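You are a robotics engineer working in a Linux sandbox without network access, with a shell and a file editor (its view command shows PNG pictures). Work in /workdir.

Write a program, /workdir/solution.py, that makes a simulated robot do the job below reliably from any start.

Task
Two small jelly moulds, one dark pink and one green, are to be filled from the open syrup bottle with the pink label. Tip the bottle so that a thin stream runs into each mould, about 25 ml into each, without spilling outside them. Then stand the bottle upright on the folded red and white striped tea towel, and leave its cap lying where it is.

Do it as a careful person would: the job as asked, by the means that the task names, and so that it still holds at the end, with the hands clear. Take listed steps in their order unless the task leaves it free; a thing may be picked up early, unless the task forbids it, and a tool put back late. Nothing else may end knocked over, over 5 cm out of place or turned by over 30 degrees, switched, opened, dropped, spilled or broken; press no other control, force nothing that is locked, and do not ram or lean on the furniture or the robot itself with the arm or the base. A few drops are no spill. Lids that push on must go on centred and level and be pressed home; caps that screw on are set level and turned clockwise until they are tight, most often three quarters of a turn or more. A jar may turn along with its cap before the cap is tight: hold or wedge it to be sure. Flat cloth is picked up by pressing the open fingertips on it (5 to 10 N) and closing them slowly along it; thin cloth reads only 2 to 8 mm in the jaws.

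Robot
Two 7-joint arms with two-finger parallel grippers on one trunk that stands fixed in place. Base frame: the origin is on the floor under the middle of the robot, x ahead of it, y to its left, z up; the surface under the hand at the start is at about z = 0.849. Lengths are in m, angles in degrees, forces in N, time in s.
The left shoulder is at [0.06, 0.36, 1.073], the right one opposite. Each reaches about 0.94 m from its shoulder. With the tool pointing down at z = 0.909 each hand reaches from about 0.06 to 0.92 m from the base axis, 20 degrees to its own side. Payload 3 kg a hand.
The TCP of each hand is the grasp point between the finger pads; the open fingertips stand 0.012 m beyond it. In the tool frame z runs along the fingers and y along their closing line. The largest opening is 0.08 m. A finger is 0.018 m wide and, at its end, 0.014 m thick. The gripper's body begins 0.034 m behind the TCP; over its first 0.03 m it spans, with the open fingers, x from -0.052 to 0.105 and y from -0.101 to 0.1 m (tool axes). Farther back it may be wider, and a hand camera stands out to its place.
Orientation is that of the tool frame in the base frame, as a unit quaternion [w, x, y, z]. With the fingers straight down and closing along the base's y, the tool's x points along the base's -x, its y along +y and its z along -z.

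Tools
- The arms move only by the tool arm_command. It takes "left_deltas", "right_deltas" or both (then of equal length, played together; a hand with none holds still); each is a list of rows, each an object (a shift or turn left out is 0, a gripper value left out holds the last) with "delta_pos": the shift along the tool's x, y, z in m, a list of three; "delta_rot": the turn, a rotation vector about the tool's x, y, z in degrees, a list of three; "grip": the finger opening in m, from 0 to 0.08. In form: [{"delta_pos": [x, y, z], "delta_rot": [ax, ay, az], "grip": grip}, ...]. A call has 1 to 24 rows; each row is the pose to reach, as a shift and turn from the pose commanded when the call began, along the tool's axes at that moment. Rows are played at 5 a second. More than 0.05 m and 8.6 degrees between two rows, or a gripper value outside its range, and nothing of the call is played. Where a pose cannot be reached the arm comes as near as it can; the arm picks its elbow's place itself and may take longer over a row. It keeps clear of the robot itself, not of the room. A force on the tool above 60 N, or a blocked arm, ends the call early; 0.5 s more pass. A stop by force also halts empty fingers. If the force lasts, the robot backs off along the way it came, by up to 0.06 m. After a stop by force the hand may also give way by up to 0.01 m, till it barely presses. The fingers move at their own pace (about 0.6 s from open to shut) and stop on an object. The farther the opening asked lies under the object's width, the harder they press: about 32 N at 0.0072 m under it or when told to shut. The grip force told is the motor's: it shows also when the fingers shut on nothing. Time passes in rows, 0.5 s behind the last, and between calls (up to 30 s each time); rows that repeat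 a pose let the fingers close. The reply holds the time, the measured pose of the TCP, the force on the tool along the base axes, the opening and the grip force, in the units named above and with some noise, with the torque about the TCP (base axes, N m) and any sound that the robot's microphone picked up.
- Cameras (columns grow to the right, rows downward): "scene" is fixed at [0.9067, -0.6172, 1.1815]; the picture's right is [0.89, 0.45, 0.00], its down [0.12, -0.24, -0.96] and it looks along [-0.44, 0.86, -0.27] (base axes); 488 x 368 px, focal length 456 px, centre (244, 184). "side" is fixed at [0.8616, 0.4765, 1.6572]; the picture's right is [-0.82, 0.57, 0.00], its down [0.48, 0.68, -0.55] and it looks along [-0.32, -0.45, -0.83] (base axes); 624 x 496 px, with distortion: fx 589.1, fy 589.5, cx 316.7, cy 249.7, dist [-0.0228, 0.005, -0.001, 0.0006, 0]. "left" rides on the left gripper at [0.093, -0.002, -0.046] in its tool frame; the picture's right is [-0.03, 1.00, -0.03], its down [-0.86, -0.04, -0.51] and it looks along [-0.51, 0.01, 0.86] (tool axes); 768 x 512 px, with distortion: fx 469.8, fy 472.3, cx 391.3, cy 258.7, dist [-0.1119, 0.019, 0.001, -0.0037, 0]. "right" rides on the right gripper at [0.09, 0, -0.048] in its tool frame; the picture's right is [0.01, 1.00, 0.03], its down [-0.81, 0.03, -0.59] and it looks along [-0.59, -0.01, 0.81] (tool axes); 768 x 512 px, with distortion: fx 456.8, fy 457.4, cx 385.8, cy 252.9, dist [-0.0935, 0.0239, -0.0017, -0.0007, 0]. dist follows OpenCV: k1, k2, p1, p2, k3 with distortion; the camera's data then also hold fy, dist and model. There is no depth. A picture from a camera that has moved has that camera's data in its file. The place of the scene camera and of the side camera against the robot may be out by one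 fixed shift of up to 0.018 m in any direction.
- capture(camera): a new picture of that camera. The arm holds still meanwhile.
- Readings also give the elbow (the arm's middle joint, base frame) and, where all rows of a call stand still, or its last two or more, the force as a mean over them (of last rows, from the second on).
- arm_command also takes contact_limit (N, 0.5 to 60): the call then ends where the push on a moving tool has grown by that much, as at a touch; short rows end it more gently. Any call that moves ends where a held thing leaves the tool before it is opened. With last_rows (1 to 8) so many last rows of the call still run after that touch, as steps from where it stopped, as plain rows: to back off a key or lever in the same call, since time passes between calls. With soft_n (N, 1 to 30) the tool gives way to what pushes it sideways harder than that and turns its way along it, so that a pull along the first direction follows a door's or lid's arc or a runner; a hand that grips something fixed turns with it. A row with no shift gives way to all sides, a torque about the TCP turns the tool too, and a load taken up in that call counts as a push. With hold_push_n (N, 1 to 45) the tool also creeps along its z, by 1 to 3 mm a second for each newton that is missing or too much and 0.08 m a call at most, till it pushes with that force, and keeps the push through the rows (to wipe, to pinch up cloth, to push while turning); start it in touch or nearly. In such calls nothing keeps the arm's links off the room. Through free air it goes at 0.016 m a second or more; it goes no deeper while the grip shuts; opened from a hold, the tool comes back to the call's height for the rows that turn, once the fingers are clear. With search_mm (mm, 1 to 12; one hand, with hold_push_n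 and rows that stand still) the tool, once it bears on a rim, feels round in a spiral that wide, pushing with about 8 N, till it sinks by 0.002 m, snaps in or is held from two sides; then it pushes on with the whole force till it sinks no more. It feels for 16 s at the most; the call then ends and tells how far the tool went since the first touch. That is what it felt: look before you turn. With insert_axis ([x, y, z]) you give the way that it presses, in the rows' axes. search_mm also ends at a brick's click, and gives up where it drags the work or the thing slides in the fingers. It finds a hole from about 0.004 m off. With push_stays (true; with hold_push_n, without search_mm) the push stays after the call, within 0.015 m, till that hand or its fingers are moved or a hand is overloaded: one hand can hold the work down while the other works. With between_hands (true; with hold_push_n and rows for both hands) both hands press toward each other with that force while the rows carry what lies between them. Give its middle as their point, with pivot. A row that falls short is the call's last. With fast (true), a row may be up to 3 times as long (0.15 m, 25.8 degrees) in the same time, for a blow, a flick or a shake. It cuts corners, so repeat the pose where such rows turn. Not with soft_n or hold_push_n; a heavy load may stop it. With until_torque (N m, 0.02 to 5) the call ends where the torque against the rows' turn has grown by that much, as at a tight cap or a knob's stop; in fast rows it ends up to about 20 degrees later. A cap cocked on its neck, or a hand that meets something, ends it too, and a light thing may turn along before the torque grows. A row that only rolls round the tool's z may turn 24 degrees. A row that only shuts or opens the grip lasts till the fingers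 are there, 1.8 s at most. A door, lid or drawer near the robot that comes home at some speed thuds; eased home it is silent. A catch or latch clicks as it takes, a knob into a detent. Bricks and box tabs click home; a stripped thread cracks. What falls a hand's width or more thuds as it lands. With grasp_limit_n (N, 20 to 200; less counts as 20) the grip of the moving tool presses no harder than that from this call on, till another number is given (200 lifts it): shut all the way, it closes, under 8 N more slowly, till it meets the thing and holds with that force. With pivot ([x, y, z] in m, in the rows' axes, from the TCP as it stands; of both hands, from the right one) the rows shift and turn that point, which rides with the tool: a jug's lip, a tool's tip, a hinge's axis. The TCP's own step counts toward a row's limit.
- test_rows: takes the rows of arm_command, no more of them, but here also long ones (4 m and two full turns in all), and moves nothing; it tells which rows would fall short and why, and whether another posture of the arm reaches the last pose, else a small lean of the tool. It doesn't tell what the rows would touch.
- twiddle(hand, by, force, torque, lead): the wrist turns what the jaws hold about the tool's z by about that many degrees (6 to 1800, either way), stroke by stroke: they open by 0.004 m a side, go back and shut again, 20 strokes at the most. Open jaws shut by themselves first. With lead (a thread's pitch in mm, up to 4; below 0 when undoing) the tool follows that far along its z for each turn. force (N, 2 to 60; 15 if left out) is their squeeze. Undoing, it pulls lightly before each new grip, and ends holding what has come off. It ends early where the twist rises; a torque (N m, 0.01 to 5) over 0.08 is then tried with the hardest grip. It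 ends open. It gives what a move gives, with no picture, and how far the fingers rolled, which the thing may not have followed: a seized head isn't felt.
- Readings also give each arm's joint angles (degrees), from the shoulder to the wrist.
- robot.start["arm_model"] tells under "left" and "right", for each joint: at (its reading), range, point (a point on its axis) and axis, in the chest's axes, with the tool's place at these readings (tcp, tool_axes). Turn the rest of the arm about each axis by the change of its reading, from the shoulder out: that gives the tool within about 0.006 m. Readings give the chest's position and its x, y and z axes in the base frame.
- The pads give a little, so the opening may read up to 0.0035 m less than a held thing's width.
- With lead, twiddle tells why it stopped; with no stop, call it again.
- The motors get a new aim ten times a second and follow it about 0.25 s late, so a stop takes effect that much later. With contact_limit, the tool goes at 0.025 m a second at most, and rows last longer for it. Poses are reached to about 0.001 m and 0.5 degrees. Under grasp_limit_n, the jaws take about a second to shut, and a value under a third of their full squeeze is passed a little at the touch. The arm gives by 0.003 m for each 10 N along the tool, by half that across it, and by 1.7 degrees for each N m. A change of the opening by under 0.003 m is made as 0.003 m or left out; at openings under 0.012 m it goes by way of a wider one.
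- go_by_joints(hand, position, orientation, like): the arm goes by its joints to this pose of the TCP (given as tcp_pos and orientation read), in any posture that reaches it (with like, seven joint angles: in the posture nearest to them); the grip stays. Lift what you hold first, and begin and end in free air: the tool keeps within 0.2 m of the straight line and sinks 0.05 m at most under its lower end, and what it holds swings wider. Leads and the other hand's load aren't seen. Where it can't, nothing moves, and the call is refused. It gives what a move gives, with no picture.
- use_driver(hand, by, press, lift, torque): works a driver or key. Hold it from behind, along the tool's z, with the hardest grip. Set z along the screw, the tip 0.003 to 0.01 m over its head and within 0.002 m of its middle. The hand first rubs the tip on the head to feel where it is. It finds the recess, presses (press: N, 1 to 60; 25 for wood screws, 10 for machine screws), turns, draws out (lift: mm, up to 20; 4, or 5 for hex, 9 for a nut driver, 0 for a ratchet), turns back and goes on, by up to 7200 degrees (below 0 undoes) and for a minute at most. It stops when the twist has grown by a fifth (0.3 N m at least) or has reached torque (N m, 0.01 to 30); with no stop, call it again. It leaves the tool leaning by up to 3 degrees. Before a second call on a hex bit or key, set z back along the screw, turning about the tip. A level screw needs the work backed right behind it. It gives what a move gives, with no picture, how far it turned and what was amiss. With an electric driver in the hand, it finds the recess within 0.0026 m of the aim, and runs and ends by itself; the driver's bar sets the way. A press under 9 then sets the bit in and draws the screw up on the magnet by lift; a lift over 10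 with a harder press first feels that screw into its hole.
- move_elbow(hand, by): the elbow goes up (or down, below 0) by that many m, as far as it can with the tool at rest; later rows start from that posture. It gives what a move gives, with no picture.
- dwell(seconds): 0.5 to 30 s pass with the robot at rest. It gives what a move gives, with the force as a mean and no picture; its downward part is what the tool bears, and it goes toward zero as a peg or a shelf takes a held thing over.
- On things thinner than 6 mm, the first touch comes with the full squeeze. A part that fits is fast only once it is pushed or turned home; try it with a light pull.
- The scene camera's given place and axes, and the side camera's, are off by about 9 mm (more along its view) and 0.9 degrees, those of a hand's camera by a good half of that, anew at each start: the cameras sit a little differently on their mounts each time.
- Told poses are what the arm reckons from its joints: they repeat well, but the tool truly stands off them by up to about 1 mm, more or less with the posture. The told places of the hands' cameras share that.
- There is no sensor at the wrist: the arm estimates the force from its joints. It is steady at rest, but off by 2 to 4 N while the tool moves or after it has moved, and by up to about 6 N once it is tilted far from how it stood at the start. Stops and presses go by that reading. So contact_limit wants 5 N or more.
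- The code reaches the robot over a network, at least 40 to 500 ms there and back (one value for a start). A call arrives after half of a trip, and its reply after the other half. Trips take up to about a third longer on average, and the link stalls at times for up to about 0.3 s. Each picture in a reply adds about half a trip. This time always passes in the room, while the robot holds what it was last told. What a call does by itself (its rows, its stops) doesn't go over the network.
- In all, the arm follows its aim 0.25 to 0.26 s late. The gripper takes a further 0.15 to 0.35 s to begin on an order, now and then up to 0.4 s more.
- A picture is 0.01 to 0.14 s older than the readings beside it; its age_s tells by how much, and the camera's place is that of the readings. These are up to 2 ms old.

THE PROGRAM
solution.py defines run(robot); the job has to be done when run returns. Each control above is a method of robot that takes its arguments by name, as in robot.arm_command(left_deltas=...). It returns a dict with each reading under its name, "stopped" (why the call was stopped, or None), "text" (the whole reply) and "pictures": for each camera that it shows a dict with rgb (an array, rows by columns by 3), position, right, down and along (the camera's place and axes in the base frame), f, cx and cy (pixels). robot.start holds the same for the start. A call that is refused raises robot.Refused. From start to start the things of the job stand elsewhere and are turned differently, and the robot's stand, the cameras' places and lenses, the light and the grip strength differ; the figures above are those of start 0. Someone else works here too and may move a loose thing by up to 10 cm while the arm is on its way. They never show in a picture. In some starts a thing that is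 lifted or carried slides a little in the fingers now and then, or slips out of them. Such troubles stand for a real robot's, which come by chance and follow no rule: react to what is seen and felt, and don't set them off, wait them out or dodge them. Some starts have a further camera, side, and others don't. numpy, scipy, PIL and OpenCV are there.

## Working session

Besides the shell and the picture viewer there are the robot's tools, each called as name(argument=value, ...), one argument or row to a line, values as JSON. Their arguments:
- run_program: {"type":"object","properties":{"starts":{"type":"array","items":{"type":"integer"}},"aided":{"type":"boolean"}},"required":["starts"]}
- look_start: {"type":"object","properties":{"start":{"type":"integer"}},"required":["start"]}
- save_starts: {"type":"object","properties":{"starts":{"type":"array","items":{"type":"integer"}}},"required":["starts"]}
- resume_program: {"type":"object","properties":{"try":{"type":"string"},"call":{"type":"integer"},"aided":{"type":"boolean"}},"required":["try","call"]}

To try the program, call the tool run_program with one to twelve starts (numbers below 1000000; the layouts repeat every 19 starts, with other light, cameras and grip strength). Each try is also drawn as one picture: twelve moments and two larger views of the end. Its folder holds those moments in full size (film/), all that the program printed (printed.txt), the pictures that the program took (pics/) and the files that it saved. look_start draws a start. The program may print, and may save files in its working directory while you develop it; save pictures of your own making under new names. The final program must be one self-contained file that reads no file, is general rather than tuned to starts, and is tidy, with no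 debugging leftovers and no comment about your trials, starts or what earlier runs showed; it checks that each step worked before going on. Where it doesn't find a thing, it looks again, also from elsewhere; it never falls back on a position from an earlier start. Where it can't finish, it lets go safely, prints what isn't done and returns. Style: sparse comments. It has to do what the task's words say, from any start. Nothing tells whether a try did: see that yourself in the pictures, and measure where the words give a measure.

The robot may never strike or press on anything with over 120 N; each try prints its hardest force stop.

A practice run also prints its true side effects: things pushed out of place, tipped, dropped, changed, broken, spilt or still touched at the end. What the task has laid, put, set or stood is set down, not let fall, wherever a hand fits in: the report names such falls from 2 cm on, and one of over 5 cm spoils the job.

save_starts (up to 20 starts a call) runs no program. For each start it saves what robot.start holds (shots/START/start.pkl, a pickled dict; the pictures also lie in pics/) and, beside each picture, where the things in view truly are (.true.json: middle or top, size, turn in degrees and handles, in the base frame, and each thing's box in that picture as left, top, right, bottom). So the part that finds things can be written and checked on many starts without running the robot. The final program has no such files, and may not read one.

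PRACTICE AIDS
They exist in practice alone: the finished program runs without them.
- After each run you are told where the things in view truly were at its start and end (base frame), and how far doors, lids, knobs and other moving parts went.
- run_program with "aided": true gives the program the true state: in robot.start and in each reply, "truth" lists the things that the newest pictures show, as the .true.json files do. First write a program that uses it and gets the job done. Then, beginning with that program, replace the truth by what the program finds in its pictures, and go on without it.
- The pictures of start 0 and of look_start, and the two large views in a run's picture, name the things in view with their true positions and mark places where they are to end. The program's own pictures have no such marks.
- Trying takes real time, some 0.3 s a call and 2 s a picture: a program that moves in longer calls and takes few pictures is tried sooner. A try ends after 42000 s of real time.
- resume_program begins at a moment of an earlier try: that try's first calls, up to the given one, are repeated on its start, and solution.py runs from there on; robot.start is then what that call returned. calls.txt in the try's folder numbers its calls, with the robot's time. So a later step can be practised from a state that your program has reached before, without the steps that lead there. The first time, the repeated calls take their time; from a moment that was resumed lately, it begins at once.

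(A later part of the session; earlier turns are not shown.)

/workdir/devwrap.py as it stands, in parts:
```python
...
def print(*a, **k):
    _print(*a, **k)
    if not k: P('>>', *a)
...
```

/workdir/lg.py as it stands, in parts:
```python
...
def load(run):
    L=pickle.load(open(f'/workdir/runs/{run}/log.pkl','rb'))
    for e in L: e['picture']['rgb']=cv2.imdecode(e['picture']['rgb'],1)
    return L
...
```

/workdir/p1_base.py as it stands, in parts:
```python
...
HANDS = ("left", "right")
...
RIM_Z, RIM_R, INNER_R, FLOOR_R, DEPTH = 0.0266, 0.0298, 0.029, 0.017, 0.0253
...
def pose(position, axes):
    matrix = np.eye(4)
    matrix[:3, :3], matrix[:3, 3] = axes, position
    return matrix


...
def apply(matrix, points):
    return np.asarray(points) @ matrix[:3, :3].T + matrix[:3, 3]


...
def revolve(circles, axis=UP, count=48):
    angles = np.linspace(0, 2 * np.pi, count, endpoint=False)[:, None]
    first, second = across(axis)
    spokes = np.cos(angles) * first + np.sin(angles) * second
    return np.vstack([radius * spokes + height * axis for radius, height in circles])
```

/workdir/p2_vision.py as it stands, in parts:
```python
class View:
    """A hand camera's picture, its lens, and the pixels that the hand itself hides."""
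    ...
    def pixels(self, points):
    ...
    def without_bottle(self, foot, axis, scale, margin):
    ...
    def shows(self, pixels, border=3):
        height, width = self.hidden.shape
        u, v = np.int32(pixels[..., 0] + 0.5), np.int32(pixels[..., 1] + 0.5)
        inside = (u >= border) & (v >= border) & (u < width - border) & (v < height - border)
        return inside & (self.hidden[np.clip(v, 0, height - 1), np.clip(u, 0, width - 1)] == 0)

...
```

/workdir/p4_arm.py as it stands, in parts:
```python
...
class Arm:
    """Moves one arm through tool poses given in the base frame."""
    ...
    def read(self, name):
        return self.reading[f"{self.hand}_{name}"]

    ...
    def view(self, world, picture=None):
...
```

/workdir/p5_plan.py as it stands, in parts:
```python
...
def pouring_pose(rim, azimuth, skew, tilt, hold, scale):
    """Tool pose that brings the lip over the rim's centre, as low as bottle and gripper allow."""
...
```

run_program(
  starts=[100,101,102,103,104,105,106,107,108,109],
)

```text
start 100: the program ran to its end; ended at 171 s after 171 calls; force stops 0; side effects: none; picture: runs/018_start100/film.png
truly, at the start (base frame, m): table rose syrup bottle middle [0.667, 0.302, 0.963], turned -68.0 degrees; pink jelly mould middle [0.655, 0.084, 0.882], turned 67.0 degrees; green jelly mould middle [0.589, -0.097, 0.882], turned -18.0 degrees; folded tea towel middle [0.901, 0.312, 0.877]
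truly, at the end (base frame, m): table rose syrup bottle middle [0.909, 0.308, 0.972], turned -96.0 degrees; pink jelly mould middle [0.655, 0.084, 0.882], turned 67.0 degrees; green jelly mould middle [0.589, -0.097, 0.882], turned -18.0 degrees; folded tea towel middle [0.906, 0.308, 0.876]
truly, parts that move: sink window third slat turns from 0 (shut) to 70 (open) degrees: 60 at the start, 60 to 60 on the way, 60 at the end; sink window second slat turns from 0 (shut) to 70 (open) degrees: 60 at the start, 60 to 60 on the way, 60 at the end; sink window fourth slat turns from 0 (shut) to 70 (open) degrees: 60 at the start, 60 to 60 on the way, 60 at the end; sink window first slat turns from 0 (shut) to 70 (open) degrees: 60 at the start, 60 to 60 on the way, 60 at the end
Planning anew: the pink mould isn't where it was.
The green mould holds about 25.7 ml.
The pink mould holds about 25.7 ml.
Done: both moulds are filled and the bottle stands on the towel.

start 101: the program ran to its end; ended at 146 s after 138 calls; force stops 0; side effects: none; picture: runs/018_start101/film.png
truly, at the start (base frame, m): table rose syrup bottle middle [0.503, 0.52, 0.968], turned -19.0 degrees; pink jelly mould middle [0.498, 0.718, 0.887], turned 174.0 degrees; green jelly mould middle [0.492, 0.33, 0.887], turned 42.0 degrees; folded tea towel middle [0.818, 0.584, 0.882]
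truly, at the end (base frame, m): table rose syrup bottle middle [0.82, 0.583, 0.978], turned -80.0 degrees; pink jelly mould middle [0.498, 0.718, 0.887], turned 174.0 degrees; green jelly mould middle [0.492, 0.33, 0.887], turned 42.0 degrees; folded tea towel middle [0.818, 0.584, 0.881]
truly, parts that move: sink window first slat turns from 0 (shut) to 70 (open) degrees: 60 at the start, 60 to 60 on the way, 60 at the end; sink window second slat turns from 0 (shut) to 70 (open) degrees: 60 at the start, 60 to 60 on the way, 60 at the end; sink window third slat turns from 0 (shut) to 70 (open) degrees: 60 at the start, 60 to 60 on the way, 60 at the end; sink window lever turns from -35 (shut) to 35 (open) degrees: 25 at the start, 25 to 25 on the way, 25 at the end; swivel spout turns from -5 (shut) to 80 (open) degrees: 0 at the start, 0 to 0 on the way, 0 at the end
The green mould holds about 25.6 ml.
The pink mould holds about 25.6 ml.
Done: both moulds are filled and the bottle stands on the towel.

start 102: the program ran to its end; ended at 257 s after 202 calls; force stops 0; side effects: none; picture: runs/018_start102/film.png
truly, at the start (base frame, m): table rose syrup bottle middle [0.828, 0.276, 0.98], turned 90.0 degrees; pink jelly mould middle [0.743, 0.055, 0.898], turned -61.0 degrees; green jelly mould middle [0.574, -0.088, 0.898], turned -63.0 degrees; folded tea towel middle [0.848, -0.216, 0.892]; lid middle [0.805, 0.155, 0.892], turned -177.0 degrees
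truly, at the end (base frame, m): table rose syrup bottle middle [0.839, -0.212, 0.991], turned 43.0 degrees; pink jelly mould middle [0.743, 0.055, 0.898], turned -61.0 degrees; green jelly mould middle [0.574, -0.088, 0.898], turned -63.0 degrees; folded tea towel middle [0.847, -0.215, 0.892]
truly, parts that move: sink window first slat turns from 0 (shut) to 70 (open) degrees: 60 at the start, 60 to 60 on the way, 60 at the end; sink window second slat turns from 0 (shut) to 70 (open) degrees: 60 at the start, 60 to 60 on the way, 60 at the end; sink window third slat turns from 0 (shut) to 70 (open) degrees: 60 at the start, 60 to 60 on the way, 60 at the end; sink window lever turns from -35 (shut) to 35 (open) degrees: 25 at the start, 25 to 25 on the way, 25 at the end
The pink mould holds about 25.9 ml.
The green mould holds about 27.2 ml.
Planning anew: the bottle slipped.
Done: both moulds are filled and the bottle stands on the towel.

start 103: the program ran to its end; ended at 171 s after 136 calls; force stops 0; side effects: none; picture: runs/018_start103/film.png
truly, at the start (base frame, m): table rose syrup bottle middle [0.586, -0.136, 0.974], turned -91.0 degrees; pink jelly mould middle [0.671, -0.197, 0.893], turned 148.0 degrees; green jelly mould middle [0.394, -0.426, 0.893], turned -30.0 degrees; folded tea towel middle [0.813, -0.488, 0.887]
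truly, at the end (base frame, m): table rose syrup bottle middle [0.812, -0.487, 0.985], turned -76.0 degrees; pink jelly mould middle [0.671, -0.197, 0.893], turned 148.0 degrees; green jelly mould middle [0.394, -0.426, 0.893], turned -30.0 degrees; folded tea towel middle [0.813, -0.488, 0.886]; scale pan middle [0.708, 0.74, 1.074], slid to 0.002 (shut 0.0, open 0.024)
truly, parts that move: scale pan slides from 0 (shut) to 24 (open) mm: 2 at the start, 2 to 2 on the way, 2 at the end; sink window first slat turns from 0 (shut) to 70 (open) degrees: 60 at the start, 60 to 60 on the way, 60 at the end; sink window second slat turns from 0 (shut) to 70 (open) degrees: 60 at the start, 60 to 60 on the way, 60 at the end; sink window third slat turns from 0 (shut) to 70 (open) degrees: 60 at the start, 60 to 60 on the way, 60 at the end
The pink mould holds about 26.1 ml.
The green mould holds about 25.5 ml.
Done: both moulds are filled and the bottle stands on the towel.

start 104: the program ran to its end; ended at 249 s after 157 calls; force stops 0; side effects: none; picture: runs/018_start104/film.png
truly, at the start (base frame, m): table rose syrup bottle middle [0.574, 0.243, 0.959], turned -27.0 degrees; pink jelly mould middle [0.581, -0.054, 0.879], turned -10.0 degrees; green jelly mould middle [0.794, -0.241, 0.879], turned 141.0 degrees; folded tea towel middle [0.943, 0.078, 0.873]; lid middle [0.827, 0.243, 0.873], turned -180.0 degrees
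truly, at the end (base frame, m): table rose syrup bottle middle [0.943, 0.08, 0.969], turned -58.0 degrees; pink jelly mould middle [0.581, -0.054, 0.879], turned -10.0 degrees; green jelly mould middle [0.794, -0.241, 0.879], turned 141.0 degrees; folded tea towel middle [0.944, 0.078, 0.872]
truly, parts that move: sink window first slat turns from 0 (shut) to 70 (open) degrees: 60 at the start, 60 to 60 on the way, 60 at the end; sink window second slat turns from 0 (shut) to 70 (open) degrees: 60 at the start, 60 to 60 on the way, 60 at the end; sink window third slat turns from 0 (shut) to 70 (open) degrees: 60 at the start, 60 to 60 on the way, 60 at the end
The green mould holds about 24.2 ml.
The pink mould holds about 23.8 ml.
Done: both moulds are filled and the bottle stands on the towel.

start 105: the program ran to its end; ended at 150 s after 154 calls; force stops 0; side effects: none; picture: runs/018_start105/film.png
truly, at the start (base frame, m): table rose syrup bottle middle [0.667, 0.359, 0.984], turned -119.0 degrees; pink jelly mould middle [0.797, 0.414, 0.902], turned -168.0 degrees; green jelly mould middle [0.585, 0.007, 0.902], turned -69.0 degrees; folded tea towel middle [0.84, 0.023, 0.896]
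truly, at the end (base frame, m): table rose syrup bottle middle [0.83, 0.027, 0.994], turned -164.0 degrees; pink jelly mould middle [0.797, 0.414, 0.902], turned -168.0 degrees; green jelly mould middle [0.585, 0.007, 0.902], turned -69.0 degrees; folded tea towel middle [0.84, 0.023, 0.895]
truly, parts that move: sink window first slat turns from 0 (shut) to 70 (open) degrees: 60 at the start, 60 to 60 on the way, 60 at the end; sink window second slat turns from 0 (shut) to 70 (open) degrees: 60 at the start, 60 to 60 on the way, 60 at the end; sink window third slat turns from 0 (shut) to 70 (open) degrees: 60 at the start, 60 to 60 on the way, 60 at the end; sink window fourth slat turns from 0 (shut) to 70 (open) degrees: 60 at the start, 60 to 60 on the way, 60 at the end
The green mould holds about 25.3 ml.
The pink mould holds about 22.3 ml.
Done: both moulds are filled and the bottle stands on the towel.

start 106: the program ran to its end; ended at 184 s after 129 calls; force stops 0; side effects: none; picture: runs/018_start106/film.png
truly, at the start (base frame, m): table rose syrup bottle middle [0.773, -0.063, 0.953], turned 37.0 degrees; pink jelly mould middle [0.66, -0.182, 0.872], turned -35.0 degrees; green jelly mould middle [0.66, -0.053, 0.872], turned -172.0 degrees; folded tea towel middle [0.846, -0.317, 0.867]; lid middle [0.762, 0.15, 0.867], turned -125.0 degrees
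truly, at the end (base frame, m): table rose syrup bottle middle [0.845, -0.315, 0.963], turned 8.0 degrees; pink jelly mould middle [0.66, -0.182, 0.872], turned -35.0 degrees; green jelly mould middle [0.66, -0.053, 0.872], turned -172.0 degrees; folded tea towel middle [0.846, -0.317, 0.866]
truly, parts that move: sink window third slat turns from 0 (shut) to 70 (open) degrees: 60 at the start, 60 to 60 on the way, 60 at the end; sink window fourth slat turns from 0 (shut) to 70 (open) degrees: 60 at the start, 60 to 60 on the way, 60 at the end; sink window second slat turns from 0 (shut) to 70 (open) degrees: 60 at the start, 60 to 60 on the way, 60 at the end; sink window first slat turns from 0 (shut) to 70 (open) degrees: 60 at the start, 60 to 60 on the way, 60 at the end; sink window lever turns from -35 (shut) to 35 (open) degrees: 25 at the start, 25 to 25 on the way, 25 at the end; sink window fifth slat turns from 0 (shut) to 70 (open) degrees: 60 at the start, 60 to 60 on the way, 60 at the end
The green mould holds about 28.1 ml.
The pink mould holds about 22.4 ml.
Done: both moulds are filled and the bottle stands on the towel.

start 107: the program ran to its end; ended at 146 s after 137 calls; force stops 0; side effects: none; picture: runs/018_start107/film.png
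truly, at the start (base frame, m): table rose syrup bottle middle [0.515, -0.35, 0.953], turned 134.0 degrees; pink jelly mould middle [0.522, -0.575, 0.874], turned -98.0 degrees; green jelly mould middle [0.284, -0.724, 0.874], turned 178.0 degrees; folded tea towel middle [0.73, -0.479, 0.868]
truly, at the end (base frame, m): table rose syrup bottle middle [0.731, -0.476, 0.963], turned 120.0 degrees; pink jelly mould middle [0.522, -0.575, 0.874], turned -98.0 degrees; green jelly mould middle [0.284, -0.724, 0.874], turned 178.0 degrees; folded tea towel middle [0.73, -0.479, 0.868]; scale pan middle [0.735, 0.601, 1.049], slid to 0.002 (shut 0.0, open 0.024)
truly, parts that move: scale pan slides from 0 (shut) to 24 (open) mm: 2 at the start, 2 to 2 on the way, 2 at the end; sink window second slat turns from 0 (shut) to 70 (open) degrees: 60 at the start, 60 to 60 on the way, 60 at the end; sink window first slat turns from 0 (shut) to 70 (open) degrees: 60 at the start, 60 to 60 on the way, 60 at the end
The green mould holds about 25.6 ml.
The pink mould holds about 26.0 ml.
Done: both moulds are filled and the bottle stands on the towel.

start 108: the program ran to its end; ended at 245 s after 148 calls; force stops 0; side effects: none; picture: runs/018_start108/film.png
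truly, at the start (base frame, m): table rose syrup bottle middle [0.775, 0.391, 0.979], turned 59.0 degrees; pink jelly mould middle [0.832, 0.131, 0.897], turned -88.0 degrees; green jelly mould middle [0.675, -0.181, 0.897], turned 126.0 degrees; folded tea towel middle [0.939, -0.059, 0.892]; lid middle [0.946, 0.316, 0.892], turned -122.0 degrees
truly, at the end (base frame, m): table rose syrup bottle middle [0.937, -0.056, 0.99], turned 53.0 degrees; pink jelly mould middle [0.832, 0.131, 0.897], turned -88.0 degrees; green jelly mould middle [0.675, -0.181, 0.897], turned 126.0 degrees; folded tea towel middle [0.939, -0.059, 0.891]
truly, parts that move: sink window first slat turns from 0 (shut) to 70 (open) degrees: 60 at the start, 60 to 60 on the way, 60 at the end; sink window second slat turns from 0 (shut) to 70 (open) degrees: 60 at the start, 60 to 60 on the way, 60 at the end; sink window third slat turns from 0 (shut) to 70 (open) degrees: 60 at the start, 60 to 60 on the way, 60 at the end; sink window fourth slat turns from 0 (shut) to 70 (open) degrees: 60 at the start, 60 to 60 on the way, 60 at the end
The pink mould holds about 25.4 ml.
The green mould holds about 23.3 ml.
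Done: both moulds are filled and the bottle stands on the towel.

start 109: the program ran to its end; ended at 336 s after 196 calls; force stops 0; side effects: none; picture: runs/018_start109/film.png
truly, at the start (base frame, m): table rose syrup bottle middle [0.61, 0.496, 0.985], turned -33.0 degrees; pink jelly mould middle [0.749, 0.271, 0.903], turned 112.0 degrees; green jelly mould middle [0.925, -0.102, 0.903], turned -19.0 degrees; folded tea towel middle [0.937, 0.106, 0.897]
truly, at the end (base frame, m): table rose syrup bottle middle [0.934, 0.114, 0.995], turned -114.0 degrees; pink jelly mould middle [0.749, 0.271, 0.903], turned 112.0 degrees; green jelly mould middle [0.925, -0.102, 0.903], turned -19.0 degrees; folded tea towel middle [0.936, 0.112, 0.896]
truly, parts that move: sink window first slat turns from 0 (shut) to 70 (open) degrees: 60 at the start, 60 to 60 on the way, 60 at the end; sink window second slat turns from 0 (shut) to 70 (open) degrees: 60 at the start, 60 to 60 on the way, 60 at the end; sink window third slat turns from 0 (shut) to 70 (open) degrees: 60 at the start, 60 to 60 on the way, 60 at the end; sink window fourth slat turns from 0 (shut) to 70 (open) degrees: 60 at the start, 60 to 60 on the way, 60 at the end
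Planning anew: the pink mould isn't where it was.
The pink mould holds about 25.6 ml.
The green mould holds about 27.2 ml.
Done: both moulds are filled and the bottle stands on the towel.
```

```bash
cd /workdir; ls runs/018_start100 runs/018_start100/film; ls runs/018_start100/pics | grep png | tr '\n' ' '; echo; sed -n 1,45p runs/018_start100/calls.txt | cut -c1-150; cat runs/018_start100/pics/$(ls runs/018_start100/pics | grep json | sed -n 12p) | head -c 900; cat mont.py
```

```text
runs/018_start100:
calls.txt
film
film.png
pics
printed.txt
solution.py

runs/018_start100/film:
00_0s.png
01_15s.png
02_32s.png
03_45s.png
04_60s.png
05_79s.png
06_89s.png
07_106s.png
08_118s.png
09_132s.png
10_158s.png
11_171s.png
000_left.png 000_right.png 000_scene.png 000_side.png 005_left.png 006_right.png 008_left.png 012_left.png 016_left.png 022_left.png 024_left.png 026_left.png 031_left.png 035_left.png 039_left.png 044_left.png 046_left.png 049_left.png 051_left.png 053_left.png 055_left.png 057_left.png 059_left.png 062_left.png 064_left.png 066_left.png 068_left.png 070_left.png 072_left.png 075_left.png 077_left.png 079_left.png 081_left.png 083_left.png 085_left.png 088_left.png 090_left.png 092_left.png 094_left.png 096_left.png 098_left.png 101_left.png 103_left.png 105_left.png 107_left.png 109_left.png 111_left.png 116_left.png 121_left.png 124_left.png 126_left.png 128_left.png 130_left.png 132_left.png 135_left.png 137_left.png 139_left.png 141_left.png 143_left.png 145_left.png 147_left.png 149_left.png 152_left.png 154_left.png 156_left.png 158_left.png 160_left.png 162_left.png 164_left.png 167_left.png 169_left.png 171_left.png 173_left.png 178_left.png 183_left.png 185_left.png 192_left.png 
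1 1.0 s arm_command
2 3.6 s arm_command
3 7.7 s arm_command
4 7.8 s capture
5 7.9 s capture
6 11.5 s arm_command
7 11.6 s capture
8 14.7 s arm_command
9 19.1 s arm_command
10 19.2 s capture
11 22.1 s arm_command
12 27.1 s arm_command
13 27.2 s capture
14 32.3 s arm_command
15 39.2 s arm_command
16 39.3 s capture
17 41.1 s arm_command
18 41.2 s capture
19 43.1 s arm_command
20 43.1 s capture
21 45.0 s arm_command
22 46.7 s arm_command
23 48.3 s arm_command
24 48.4 s capture
25 52.5 s arm_command
26 54.8 s arm_command
27 54.9 s capture
28 57.3 s arm_command
29 60.5 s arm_command
30 60.5 s capture
31 63.7 s arm_command
32 67.3 s arm_command
33 69.7 s arm_command
34 69.7 s capture
35 71.0 s arm_command
36 71.1 s capture
37 73.1 s arm_command
38 73.2 s capture
39 74.0 s arm_command
40 74.1 s capture
41 74.9 s arm_command
42 75.0 s capture
43 75.8 s arm_command
44 75.9 s capture
45 76.7 s arm_command
{"position": [0.633, 0.1949, 1.0704], "right": [0.9713, -0.2356, -0.0332], "down": [-0.1492, -0.4942, -0.8565], "along": [0.1854, 0.8368, -0.5152], "f": 376.3, "cx": 387.4, "cy": 257.7, "fy": 376.8, "dist": [-0.0586, 0.015, 0.0003, -0.0009, 0], "model": "radial", "age_s": 0.029}import sys,cv2,numpy as np
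def mont(ims,cols,w,out,labels=None):
    T=[]
    h=int(w*ims[0].shape[0]/ims[0].shape[1])
    for i,im in enumerate(ims):
        t=cv2.resize(im,(w,h),interpolation=cv2.INTER_AREA if w<im.shape[1] else cv2.INTER_CUBIC)
        if labels: cv2.putText(t,str(labels[i]),(5,18),0,0.55,(0,255,255),1)
        T.append(t)
    while len(T)%cols: T.append(np.zeros_like(T[0]))
    cv2.imwrite(out,np.vstack([np.hstack(T[i:i+cols]) for i in range(0,len(T),cols)]))
if __name__=='__main__':
    out,cols,w=sys.argv[1],int(sys.argv[2]),int(sys.argv[3])
    fs=sys.argv[4:]
    mont([cv2.imread(f) for f in fs],cols,w,out,[f.replace('pics/','')[-28:] for f in fs])
```

View /workdir/runs/018_start102/film.png

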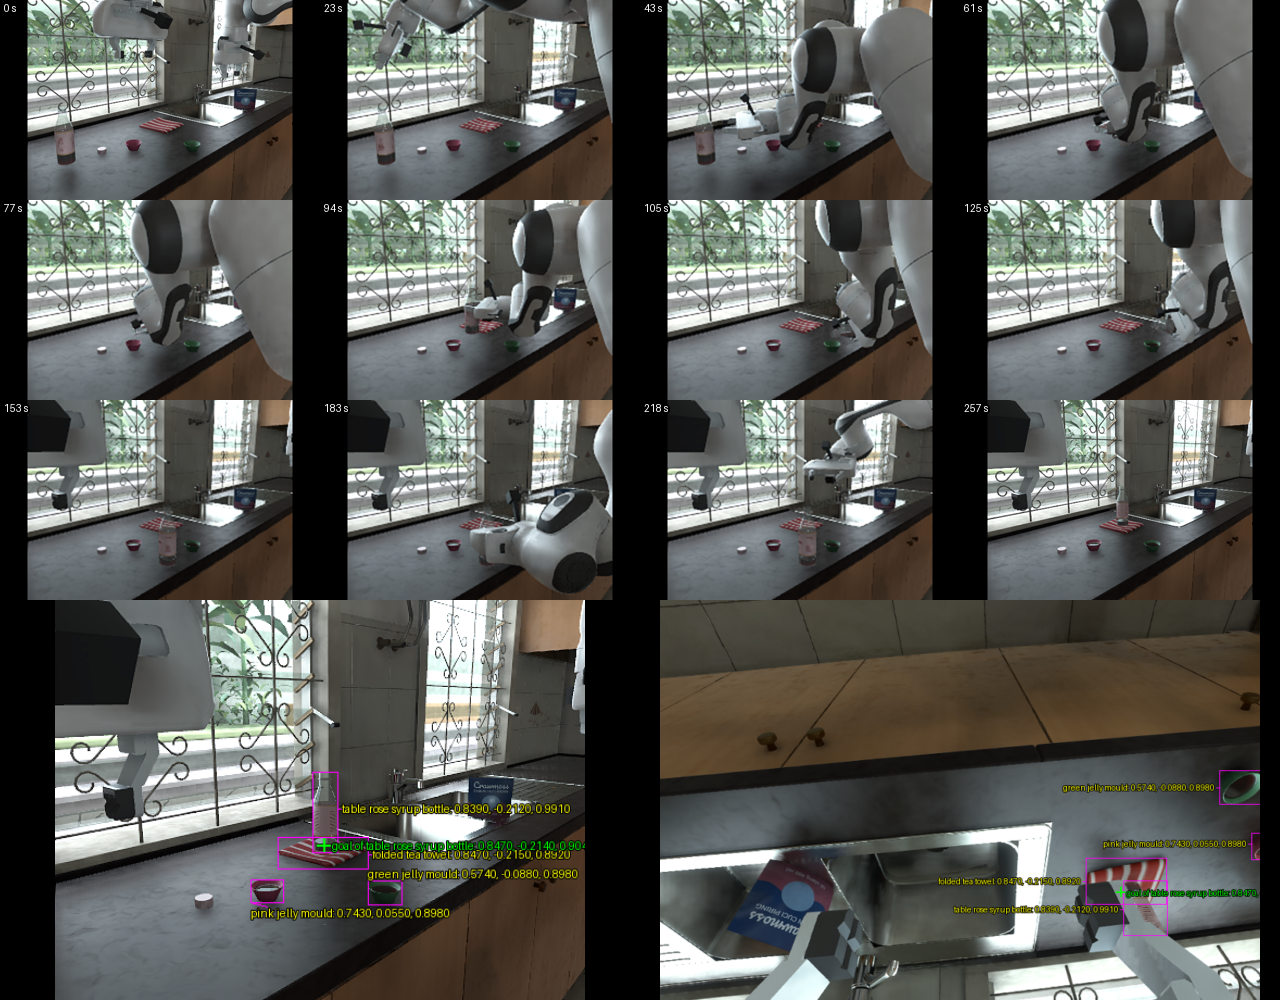

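```bash
cd /workdir && ls runs/018_start109/pics | grep png | head -26 | tr '\n' ' '; P=runs/018_start109/pics; python3 mont.py v/a.png 3 520 runs/018_start100/pics/{035,039,121}_left.png $(ls $P/*.png | sed -n 12,17p)
```

```text
000_left.png 000_right.png 000_scene.png 000_side.png 004_left.png 005_right.png 007_left.png 011_left.png 016_left.png 018_left.png 021_left.png 026_left.png 030_left.png 032_left.png 036_left.png 042_left.png 044_left.png 047_left.png 049_left.png 051_left.png 054_left.png 056_left.png 058_left.png 060_left.png 063_left.png 065_left.png 
```

View /workdir/v/a.png

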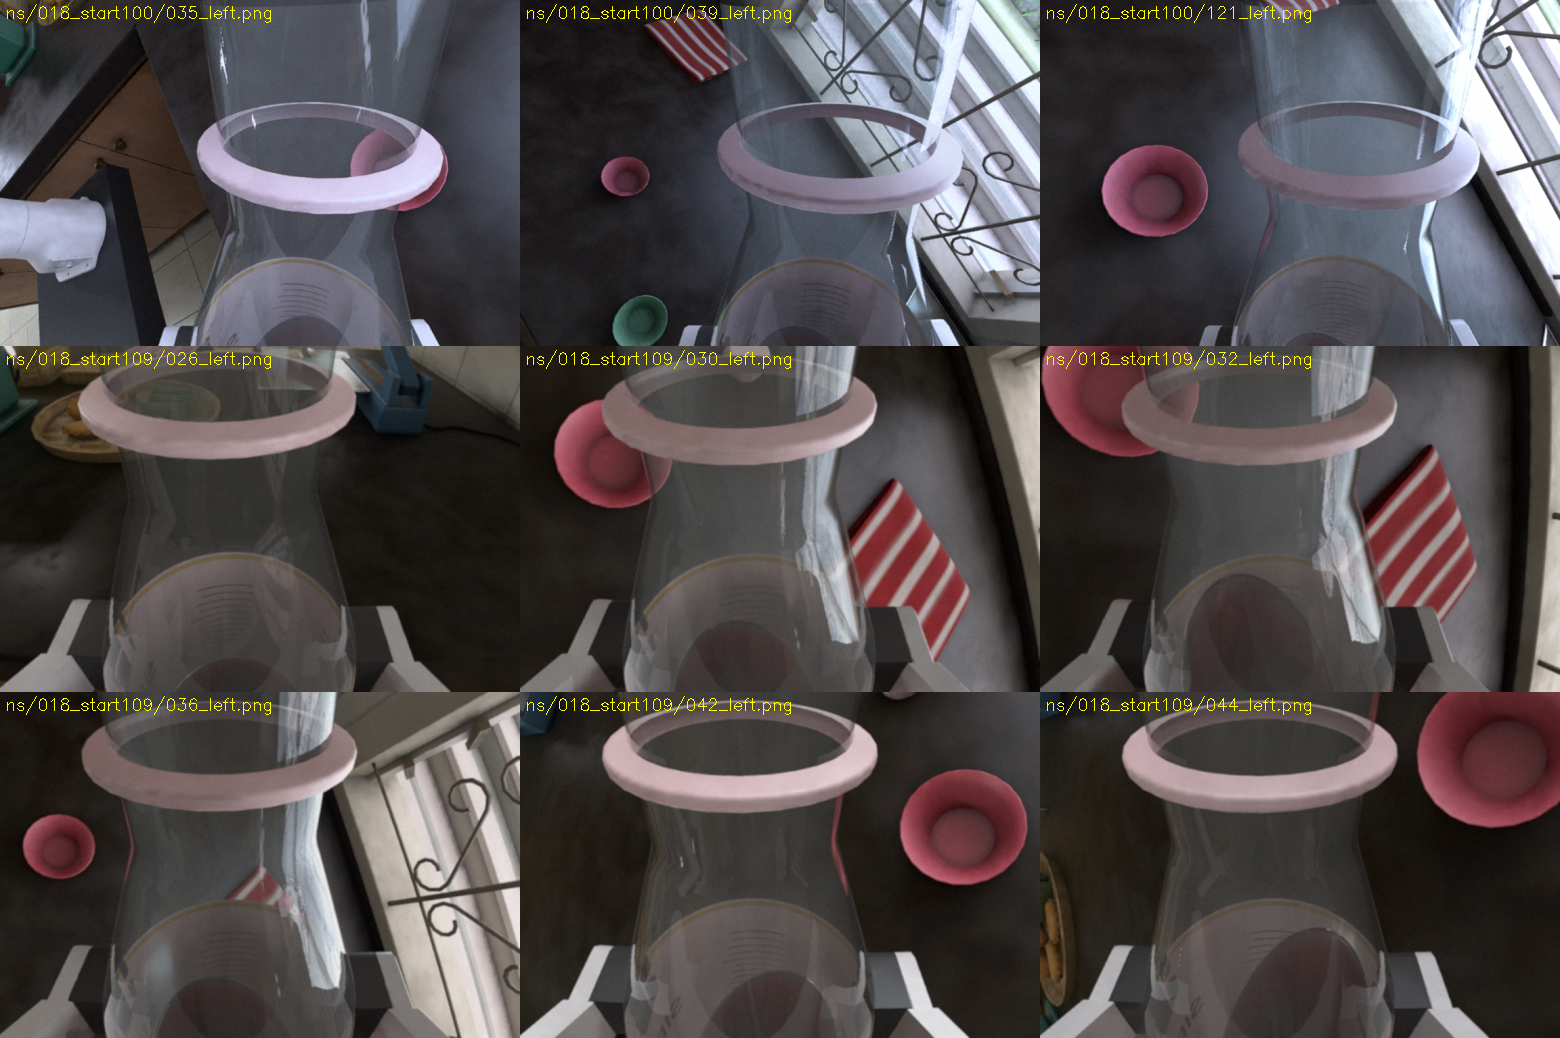

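```bash
cd /workdir && cat > t33.py <<'EOF'
from lg import *
import json,glob,os
def shares(arm,view,skew,tilts=(50,65,88,96,104),hold=None):
    hold=pose([-arm.grip_z,0,0],np.eye(3)); out=[]; rim=np.array([0,0,RIM_Z])
    for t in tilts:
        tool=pouring_pose(rim,0,skew,t,hold,1.0); M=arm.aim@np.linalg.inv(tool); b=arm.aim@hold
        v=view.without_bottle(b[:3,3],b[:3,0],1.0,0.001)
        out.append([v.shows(v.pixels(apply(M,rim+revolve([c]))),5).mean() for c in ((RIM_R,0),(0.024,-0.01),(0.018,-0.023))])
    return np.array(out)
rows=[]
for k in range(60):
    st=pickle.load(open(f'shots/{k}/start.pkl','rb'))
    for hand in HANDS:
        arm=Arm(types.SimpleNamespace(start=st),hand); view=View(st['pictures'][hand],hand,np.zeros(6))
        rows.append((arm.camera[1,3],k,hand,arm.camera[:3,3]*1000,view.focal[0],arm.grip_z,np.array([shares(arm,view,s) for s in (-57,-46,-35,35,46,57)])))
rows.sort(key=lambda r:r[0])
print(np.percentile([r[3] for r in rows],(0,10,50,90,100),axis=0))
f=lambda a:' '.join(f'{100*x:3.0f}' for x in a)
for r in rows[:6]+rows[6:-6:9]+rows[-6:]:
    S=r[6]; print(r[1],r[2][0],r[3],int(r[4]),'aim',f(S[:,:2,0].min(1)),'| rim',f(S[:,2:,0].min(1)),'| level',f(S[:,2:,1].min(1)),'| floor',f(S[:,2:4,2].min(1)))
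A=np.array([r[6] for r in rows])
for n,X in (('aim',A[:,:,:2,0]),('rim',A[:,:,2:,0]),('level',A[:,:,2:,1]),('floor',A[:,:,2:4,2])): print(n); print(np.percentile(100*X.min(2),(0,5,20,50),axis=0))
EOF
python3 t33.py
```

```text
[[ 82.   -6.7 -48.9]
 [ 84.   -5.2 -48.2]
 [ 88.5  -0.6 -45.4]
 [ 92.8   4.3 -42.5]
 [ 95.    6.4 -41.7]]
28 l [ 89.1  -6.7 -45.3] 392 aim  48  50  48  90 100 100 | rim  10   8  10  25  27  40 | level  17  15  17  29  38  48 | floor  29  23  23  40  54  52
36 l [ 90.4  -6.6 -43.2] 430 aim  44  38  46  96 100  71 | rim  12   8  10  23  29  33 | level  12  12  12  27  35  38 | floor  12  17  12  35  44  38
42 r [ 87.7  -6.6 -47.3] 445 aim  44  44  52 100 100  77 | rim  15  10  10  23  29  35 | level  17  15  17  27  35  42 | floor  17  23  17  33  42  42
12 l [ 94.3  -6.5 -48.6] 414 aim  54  62  54  96 100  83 | rim  15  12  17  25  31  38 | level  21  21  15  31  40  48 | floor  23  27  15  42  54  50
35 r [ 85.2  -6.2 -43. ] 440 aim  56  62  46  85  81  54 | rim  12  10  10  19  21  25 | level  19  15  17  21  31  31 | floor  27  27  17  31  38  27
17 r [ 89.9  -6.  -47.1] 389 aim  67  83  52  90 100  69 | rim  17  17  19  25  27  31 | level  25  25  21  31  38  44 | floor  42  35  23  42  56  46
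36 r [ 94.7  -6.  -47.5] 381 aim  71  88  54  94 100  71 | rim  25  21  23  25  31  35 | level  31  29  27  31  38  44 | floor  42  44  29  42  50  44
16 l [ 90.4  -4.9 -48. ] 378 aim  67  88  58  85 100  77 | rim  19  17  19  21  25  33 | level  27  27  21  23  33  40 | floor  38  38  25  31  42  38
39 l [ 87.9  -4.3 -44.6] 435 aim  56  67  56  85  85  56 | rim  15  12  15  21  21  27 | level  23  19  19  23  31  31 | floor  25  29  19  27  38  25
55 l [ 82.6  -3.6 -43.4] 459 aim  60  83  44  77  71  48 | rim  21  17  19  19  19  23 | level  25  23  15  23  25  23 | floor  19  27  12  25  29  17
0 l [ 92.6  -1.9 -45.8] 469 aim  54  73  65  75  79  56 | rim  21  17  21  21  19  23 | level  25  25  21  23  29  31 | floor  27  35  23  29  46  31
29 r [ 82.2  -1.3 -43.9] 426 aim  65 100  62  69  90  60 | rim  23  19  19  21  21  25 | level  29  27  19  25  27  31 | floor  25  33  19  27  44  29
0 r [ 89.5  -0.5 -46.8] 456 aim  54  77  67  69 100  60 | rim  23  19  19  21  23  25 | level  29  25  21  23  31  33 | floor  25  42  25  23  38  27
44 l [ 90.3   0.3 -42.8] 433 aim  50  75  67  65  94  65 | rim  19  15  17  21  19  23 | level  27  23  19  23  29  29 | floor  25  38  25  27  42  38
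58 l [ 92.8   1.3 -48.5] 376 aim  77 100  77  69 100  71 | rim  31  27  21  23  23  25 | level  42  31  23  23  31  33 | floor  44  48  29  29  44  42
18 r [ 87.3   2.2 -46.6] 374 aim  71 100  81  65  90  73 | rim  23  23  21  21  19  21 | level  40  29  23  23  29  31 | floor  42  48  29  29  40  44
41 r [ 93.3   3.  -46.4] 405 aim  77 100  81  60  79  58 | rim  29  25  21  17  17  21 | level  40  31  23  21  23  25 | floor  35  38  27  23  38  29
23 r [ 86.5   4.  -45.9] 391 aim  73 100  85  58  88  65 | rim  31  23  21  17  17  21 | level  35  29  21  21  25  25 | floor  31  35  25  25  35  33
59 l [ 87.8   5.1 -44. ] 382 aim  83 100  88  52  50  50 | rim  33  27  23  10  10  15 | level  40  31  25  12  15  17 | floor  40  42  31  15  21  17
12 r [ 91.2   5.2 -42.7] 406 aim  65 100  85  50  77  62 | rim  27  23  21  17  15  15 | level  35  31  23  17  21  23 | floor  31  40  31  19  31  31
2 r [ 84.6   5.3 -45.5] 352 aim  79 100  88  52  83  67 | rim  31  23  17  15  15  15 | level  31  29  21  19  21  23 | floor  27  33  27  21  31  31
37 l [ 84.6   5.4 -43.2] 451 aim  54  79  98  50  77  62 | rim  27  25  21  17  17  19 | level  29  31  23  19  21  25 | floor  23  33  27  21  35  31
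30 r [ 86.    6.3 -47.5] 438 aim  67 100 100  52  81  60 | rim  33  31  25  19  17  19 | level  35  35  27  19  23  25 | floor  33  42  35  19  31  27
48 l [ 90.6   6.4 -48.6] 459 aim  69 100 100  56  60  46 | rim  35  31  25  12  12  15 | level  40  40  25  17  17  21 | floor  35  38  35  21  25  19
aim
[[37.5 37.5 43.8 47.9 50.  45.8]
 [43.8 54.1 47.9 52.1 64.4 50. ]
 [52.1 66.7 56.2 60.  77.1 56.2]
 [60.4 85.4 66.7 70.8 89.6 62.5]]
rim
[[10.4  8.3  8.3 10.4  8.3 10.4]
 [12.5 10.4 10.4 14.6 12.5 14.6]
 [16.7 14.6 14.6 16.7 16.7 18.8]
 [22.9 18.8 18.8 20.8 18.8 22.9]]
level
[[12.5 12.5 12.5 12.5 12.5 16.7]
 [18.6 14.6 14.6 16.7 18.8 22.8]
 [22.9 20.8 16.7 18.8 22.9 25. ]
 [29.2 27.1 20.8 22.9 27.1 31.2]]
floor
[[10.4 16.7 12.5 12.5 20.8 14.6]
 [16.7 24.9 14.6 16.7 29.2 18.8]
 [22.9 29.2 18.8 20.8 33.3 25. ]
 [29.2 35.4 25.  27.1 37.5 31.2]]
```

save_starts(
  starts=[100,109],
)

```text
shots/100: start.pkl, pics/000_scene.true.json, pics/000_right.true.json, pics/000_left.true.json, pics/000_side.true.json
shots/109: start.pkl, pics/000_scene.true.json, pics/000_right.true.json, pics/000_left.true.json, pics/000_side.true.json
```

```bash
cd /workdir && cat > t34.py <<'EOF'
src=open('t33.py').read(); exec(src[:src.index('rows=[]')])
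f=lambda a:' '.join(f'{100*x:3.0f}' for x in a)
for k,hand in ((100,'left'),(109,'left'),(28,'left'),(59,'left'),(0,'left')):
    st=pickle.load(open(f'shots/{k}/start.pkl','rb'))
    arm=Arm(types.SimpleNamespace(start=st),hand); view=View(st['pictures'][hand],hand,np.zeros(6))
    print(k,arm.camera[:3,3]*1000,np.round(arm.camera[:3,2]*100),view.focal,round(arm.grip_z,4))
    for s in (-68,-57,-46,-35,35,46,57,68):
        S=shares(arm,view,s); print('  ',s,'rim',f(S[:,0]),'| level',f(S[:,1]))
for a in ('035','039','121'): print(open(f'runs/018_start100/pics/{a}_left.json').read()[:170])
EOF
python3 t34.py
```

```text
100 [ 90.2  -6.4 -43. ] [-52.  -4.  86.] [376.3 376.8] 0.096
   -68 rim  38  33  27  25  21 | level  33  23  25  19  17
   -57 rim  65  56  15  15  12 | level  69  56  38  23  19
   -46 rim  85  58  12  12  10 | level 100  81  19  19  19
   -35 rim  48  50  15  12  12 | level  50  46  21  21  17
   35 rim 100  88  27  25  25 | level 100 100  31  31  29
   46 rim 100 100  33  29  29 | level 100 100  60  40  38
   57 rim 100  81  48  44  33 | level 100 100  52  48  48
   68 rim  67  56  40  35  35 | level  71  56  42  33  31
109 [ 84.8   5.8 -45. ] [-62.   1.  79.] [487.9 490.4] 0.11
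   -68 rim  50  42  25  23  21 | level  46  35  21  15  12
   -57 rim  73  62  35  31  29 | level  81  62  31  27  27
   -46 rim 100  90  31  29  27 | level 100 100  42  35  29
   -35 rim 100  81  23  21  23 | level 100 100  29  25  23
   35 rim  60  35  10  10  12 | level  58  50  19  15  10
   46 rim  65  31  10  10  12 | level  98  69  19  17  15
   57 rim  50  44  19  15  15 | level  50  40  23  19  15
   68 rim  25  17  15  10  10 | level   4   0   0   0   0
28 [ 89.1  -6.7 -45.3] [-49.  -6.  87.] [392.5 393.1] 0.096
   -68 rim  31  23  29  25  19 | level  21   0  10  17  19
   -57 rim  56  48  12  12  10 | level  56  48  38  21  17
   -46 rim 100  50  12  10   8 | level 100  65  15  17  17
   -35 rim  48  54  12  12  10 | level  52  54  21  19  17
   35 rim 100  90  29  25  25 | level 100 100  33  31  29
   46 rim 100 100  33  29  27 | level 100 100  62  40  38
   57 rim 100 100  54  50  40 | level 100 100  65  52  48
   68 rim  73  62  44  40  38 | level  79  62  46  38  35
59 [ 87.8   5.1 -44. ] [-61.   7.  79.] [382.3 381.3] 0.1012
   -68 rim  73  58  35  31  31 | level  79  58  35  29  27
   -57 rim 100  83  44  40  33 | level 100 100  46  42  40
   -46 rim 100 100  31  27  29 | level 100 100  46  35  31
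   -35 rim 100  88  23  23  23 | level 100 100  31  27  25
   35 rim  56  52  12  10  12 | level  56  52  19  17  12
   46 rim  90  50  12  10  12 | level 100  67  19  17  15
   57 rim  58  50  21  17  15 | level  60  46  29  23  17
   68 rim  35  27  21  17  17 | level  29   8   0   4   6
0 [ 92.6  -1.9 -45.8] [-51.   1.  86.] [469.8 472.3] 0.096
   -68 rim  33  31  25  23  23 | level  27  19  23  19  17
   -57 rim  60  54  29  23  21 | level  60  54  35  31  25
   -46 rim 100  73  19  17  17 | level 100  98  29  25  27
   -35 rim  71  65  21  21  21 | level  81  69  25  23  21
   35 rim  85  75  25  21  21 | level 100  88  27  27  23
   46 rim 100  79  21  19  21 | level 100  98  33  29  29
   57 rim  62  56  38  29  23 | level  67  54  38  33  31
   68 rim  40  33  29  25  25 | level  33  21  25  21  19
{"position": [0.6304, 0.0373, 1.0881], "right": [0.7885, -0.3927, -0.4733], "down": [-0.5376, -0.8138, -0.2206], "along": [-0.2986, 0.4285, -0.8528], "f": 376.3, "cx": 38
{"position": [0.5993, -0.0655, 1.2899], "right": [0.7229, -0.5145, 0.4612], "down": [-0.3788, -0.8533, -0.3583], "along": [0.5778, 0.0843, -0.8118], "f": 376.3, "cx": 387
{"position": [0.6203, 0.0426, 1.0774], "right": [0.7167, -0.4666, 0.5183], "down": [-0.3675, -0.8843, -0.2879], "along": [0.5926, 0.0159, -0.8053], "f": 376.3, "cx": 387.
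```

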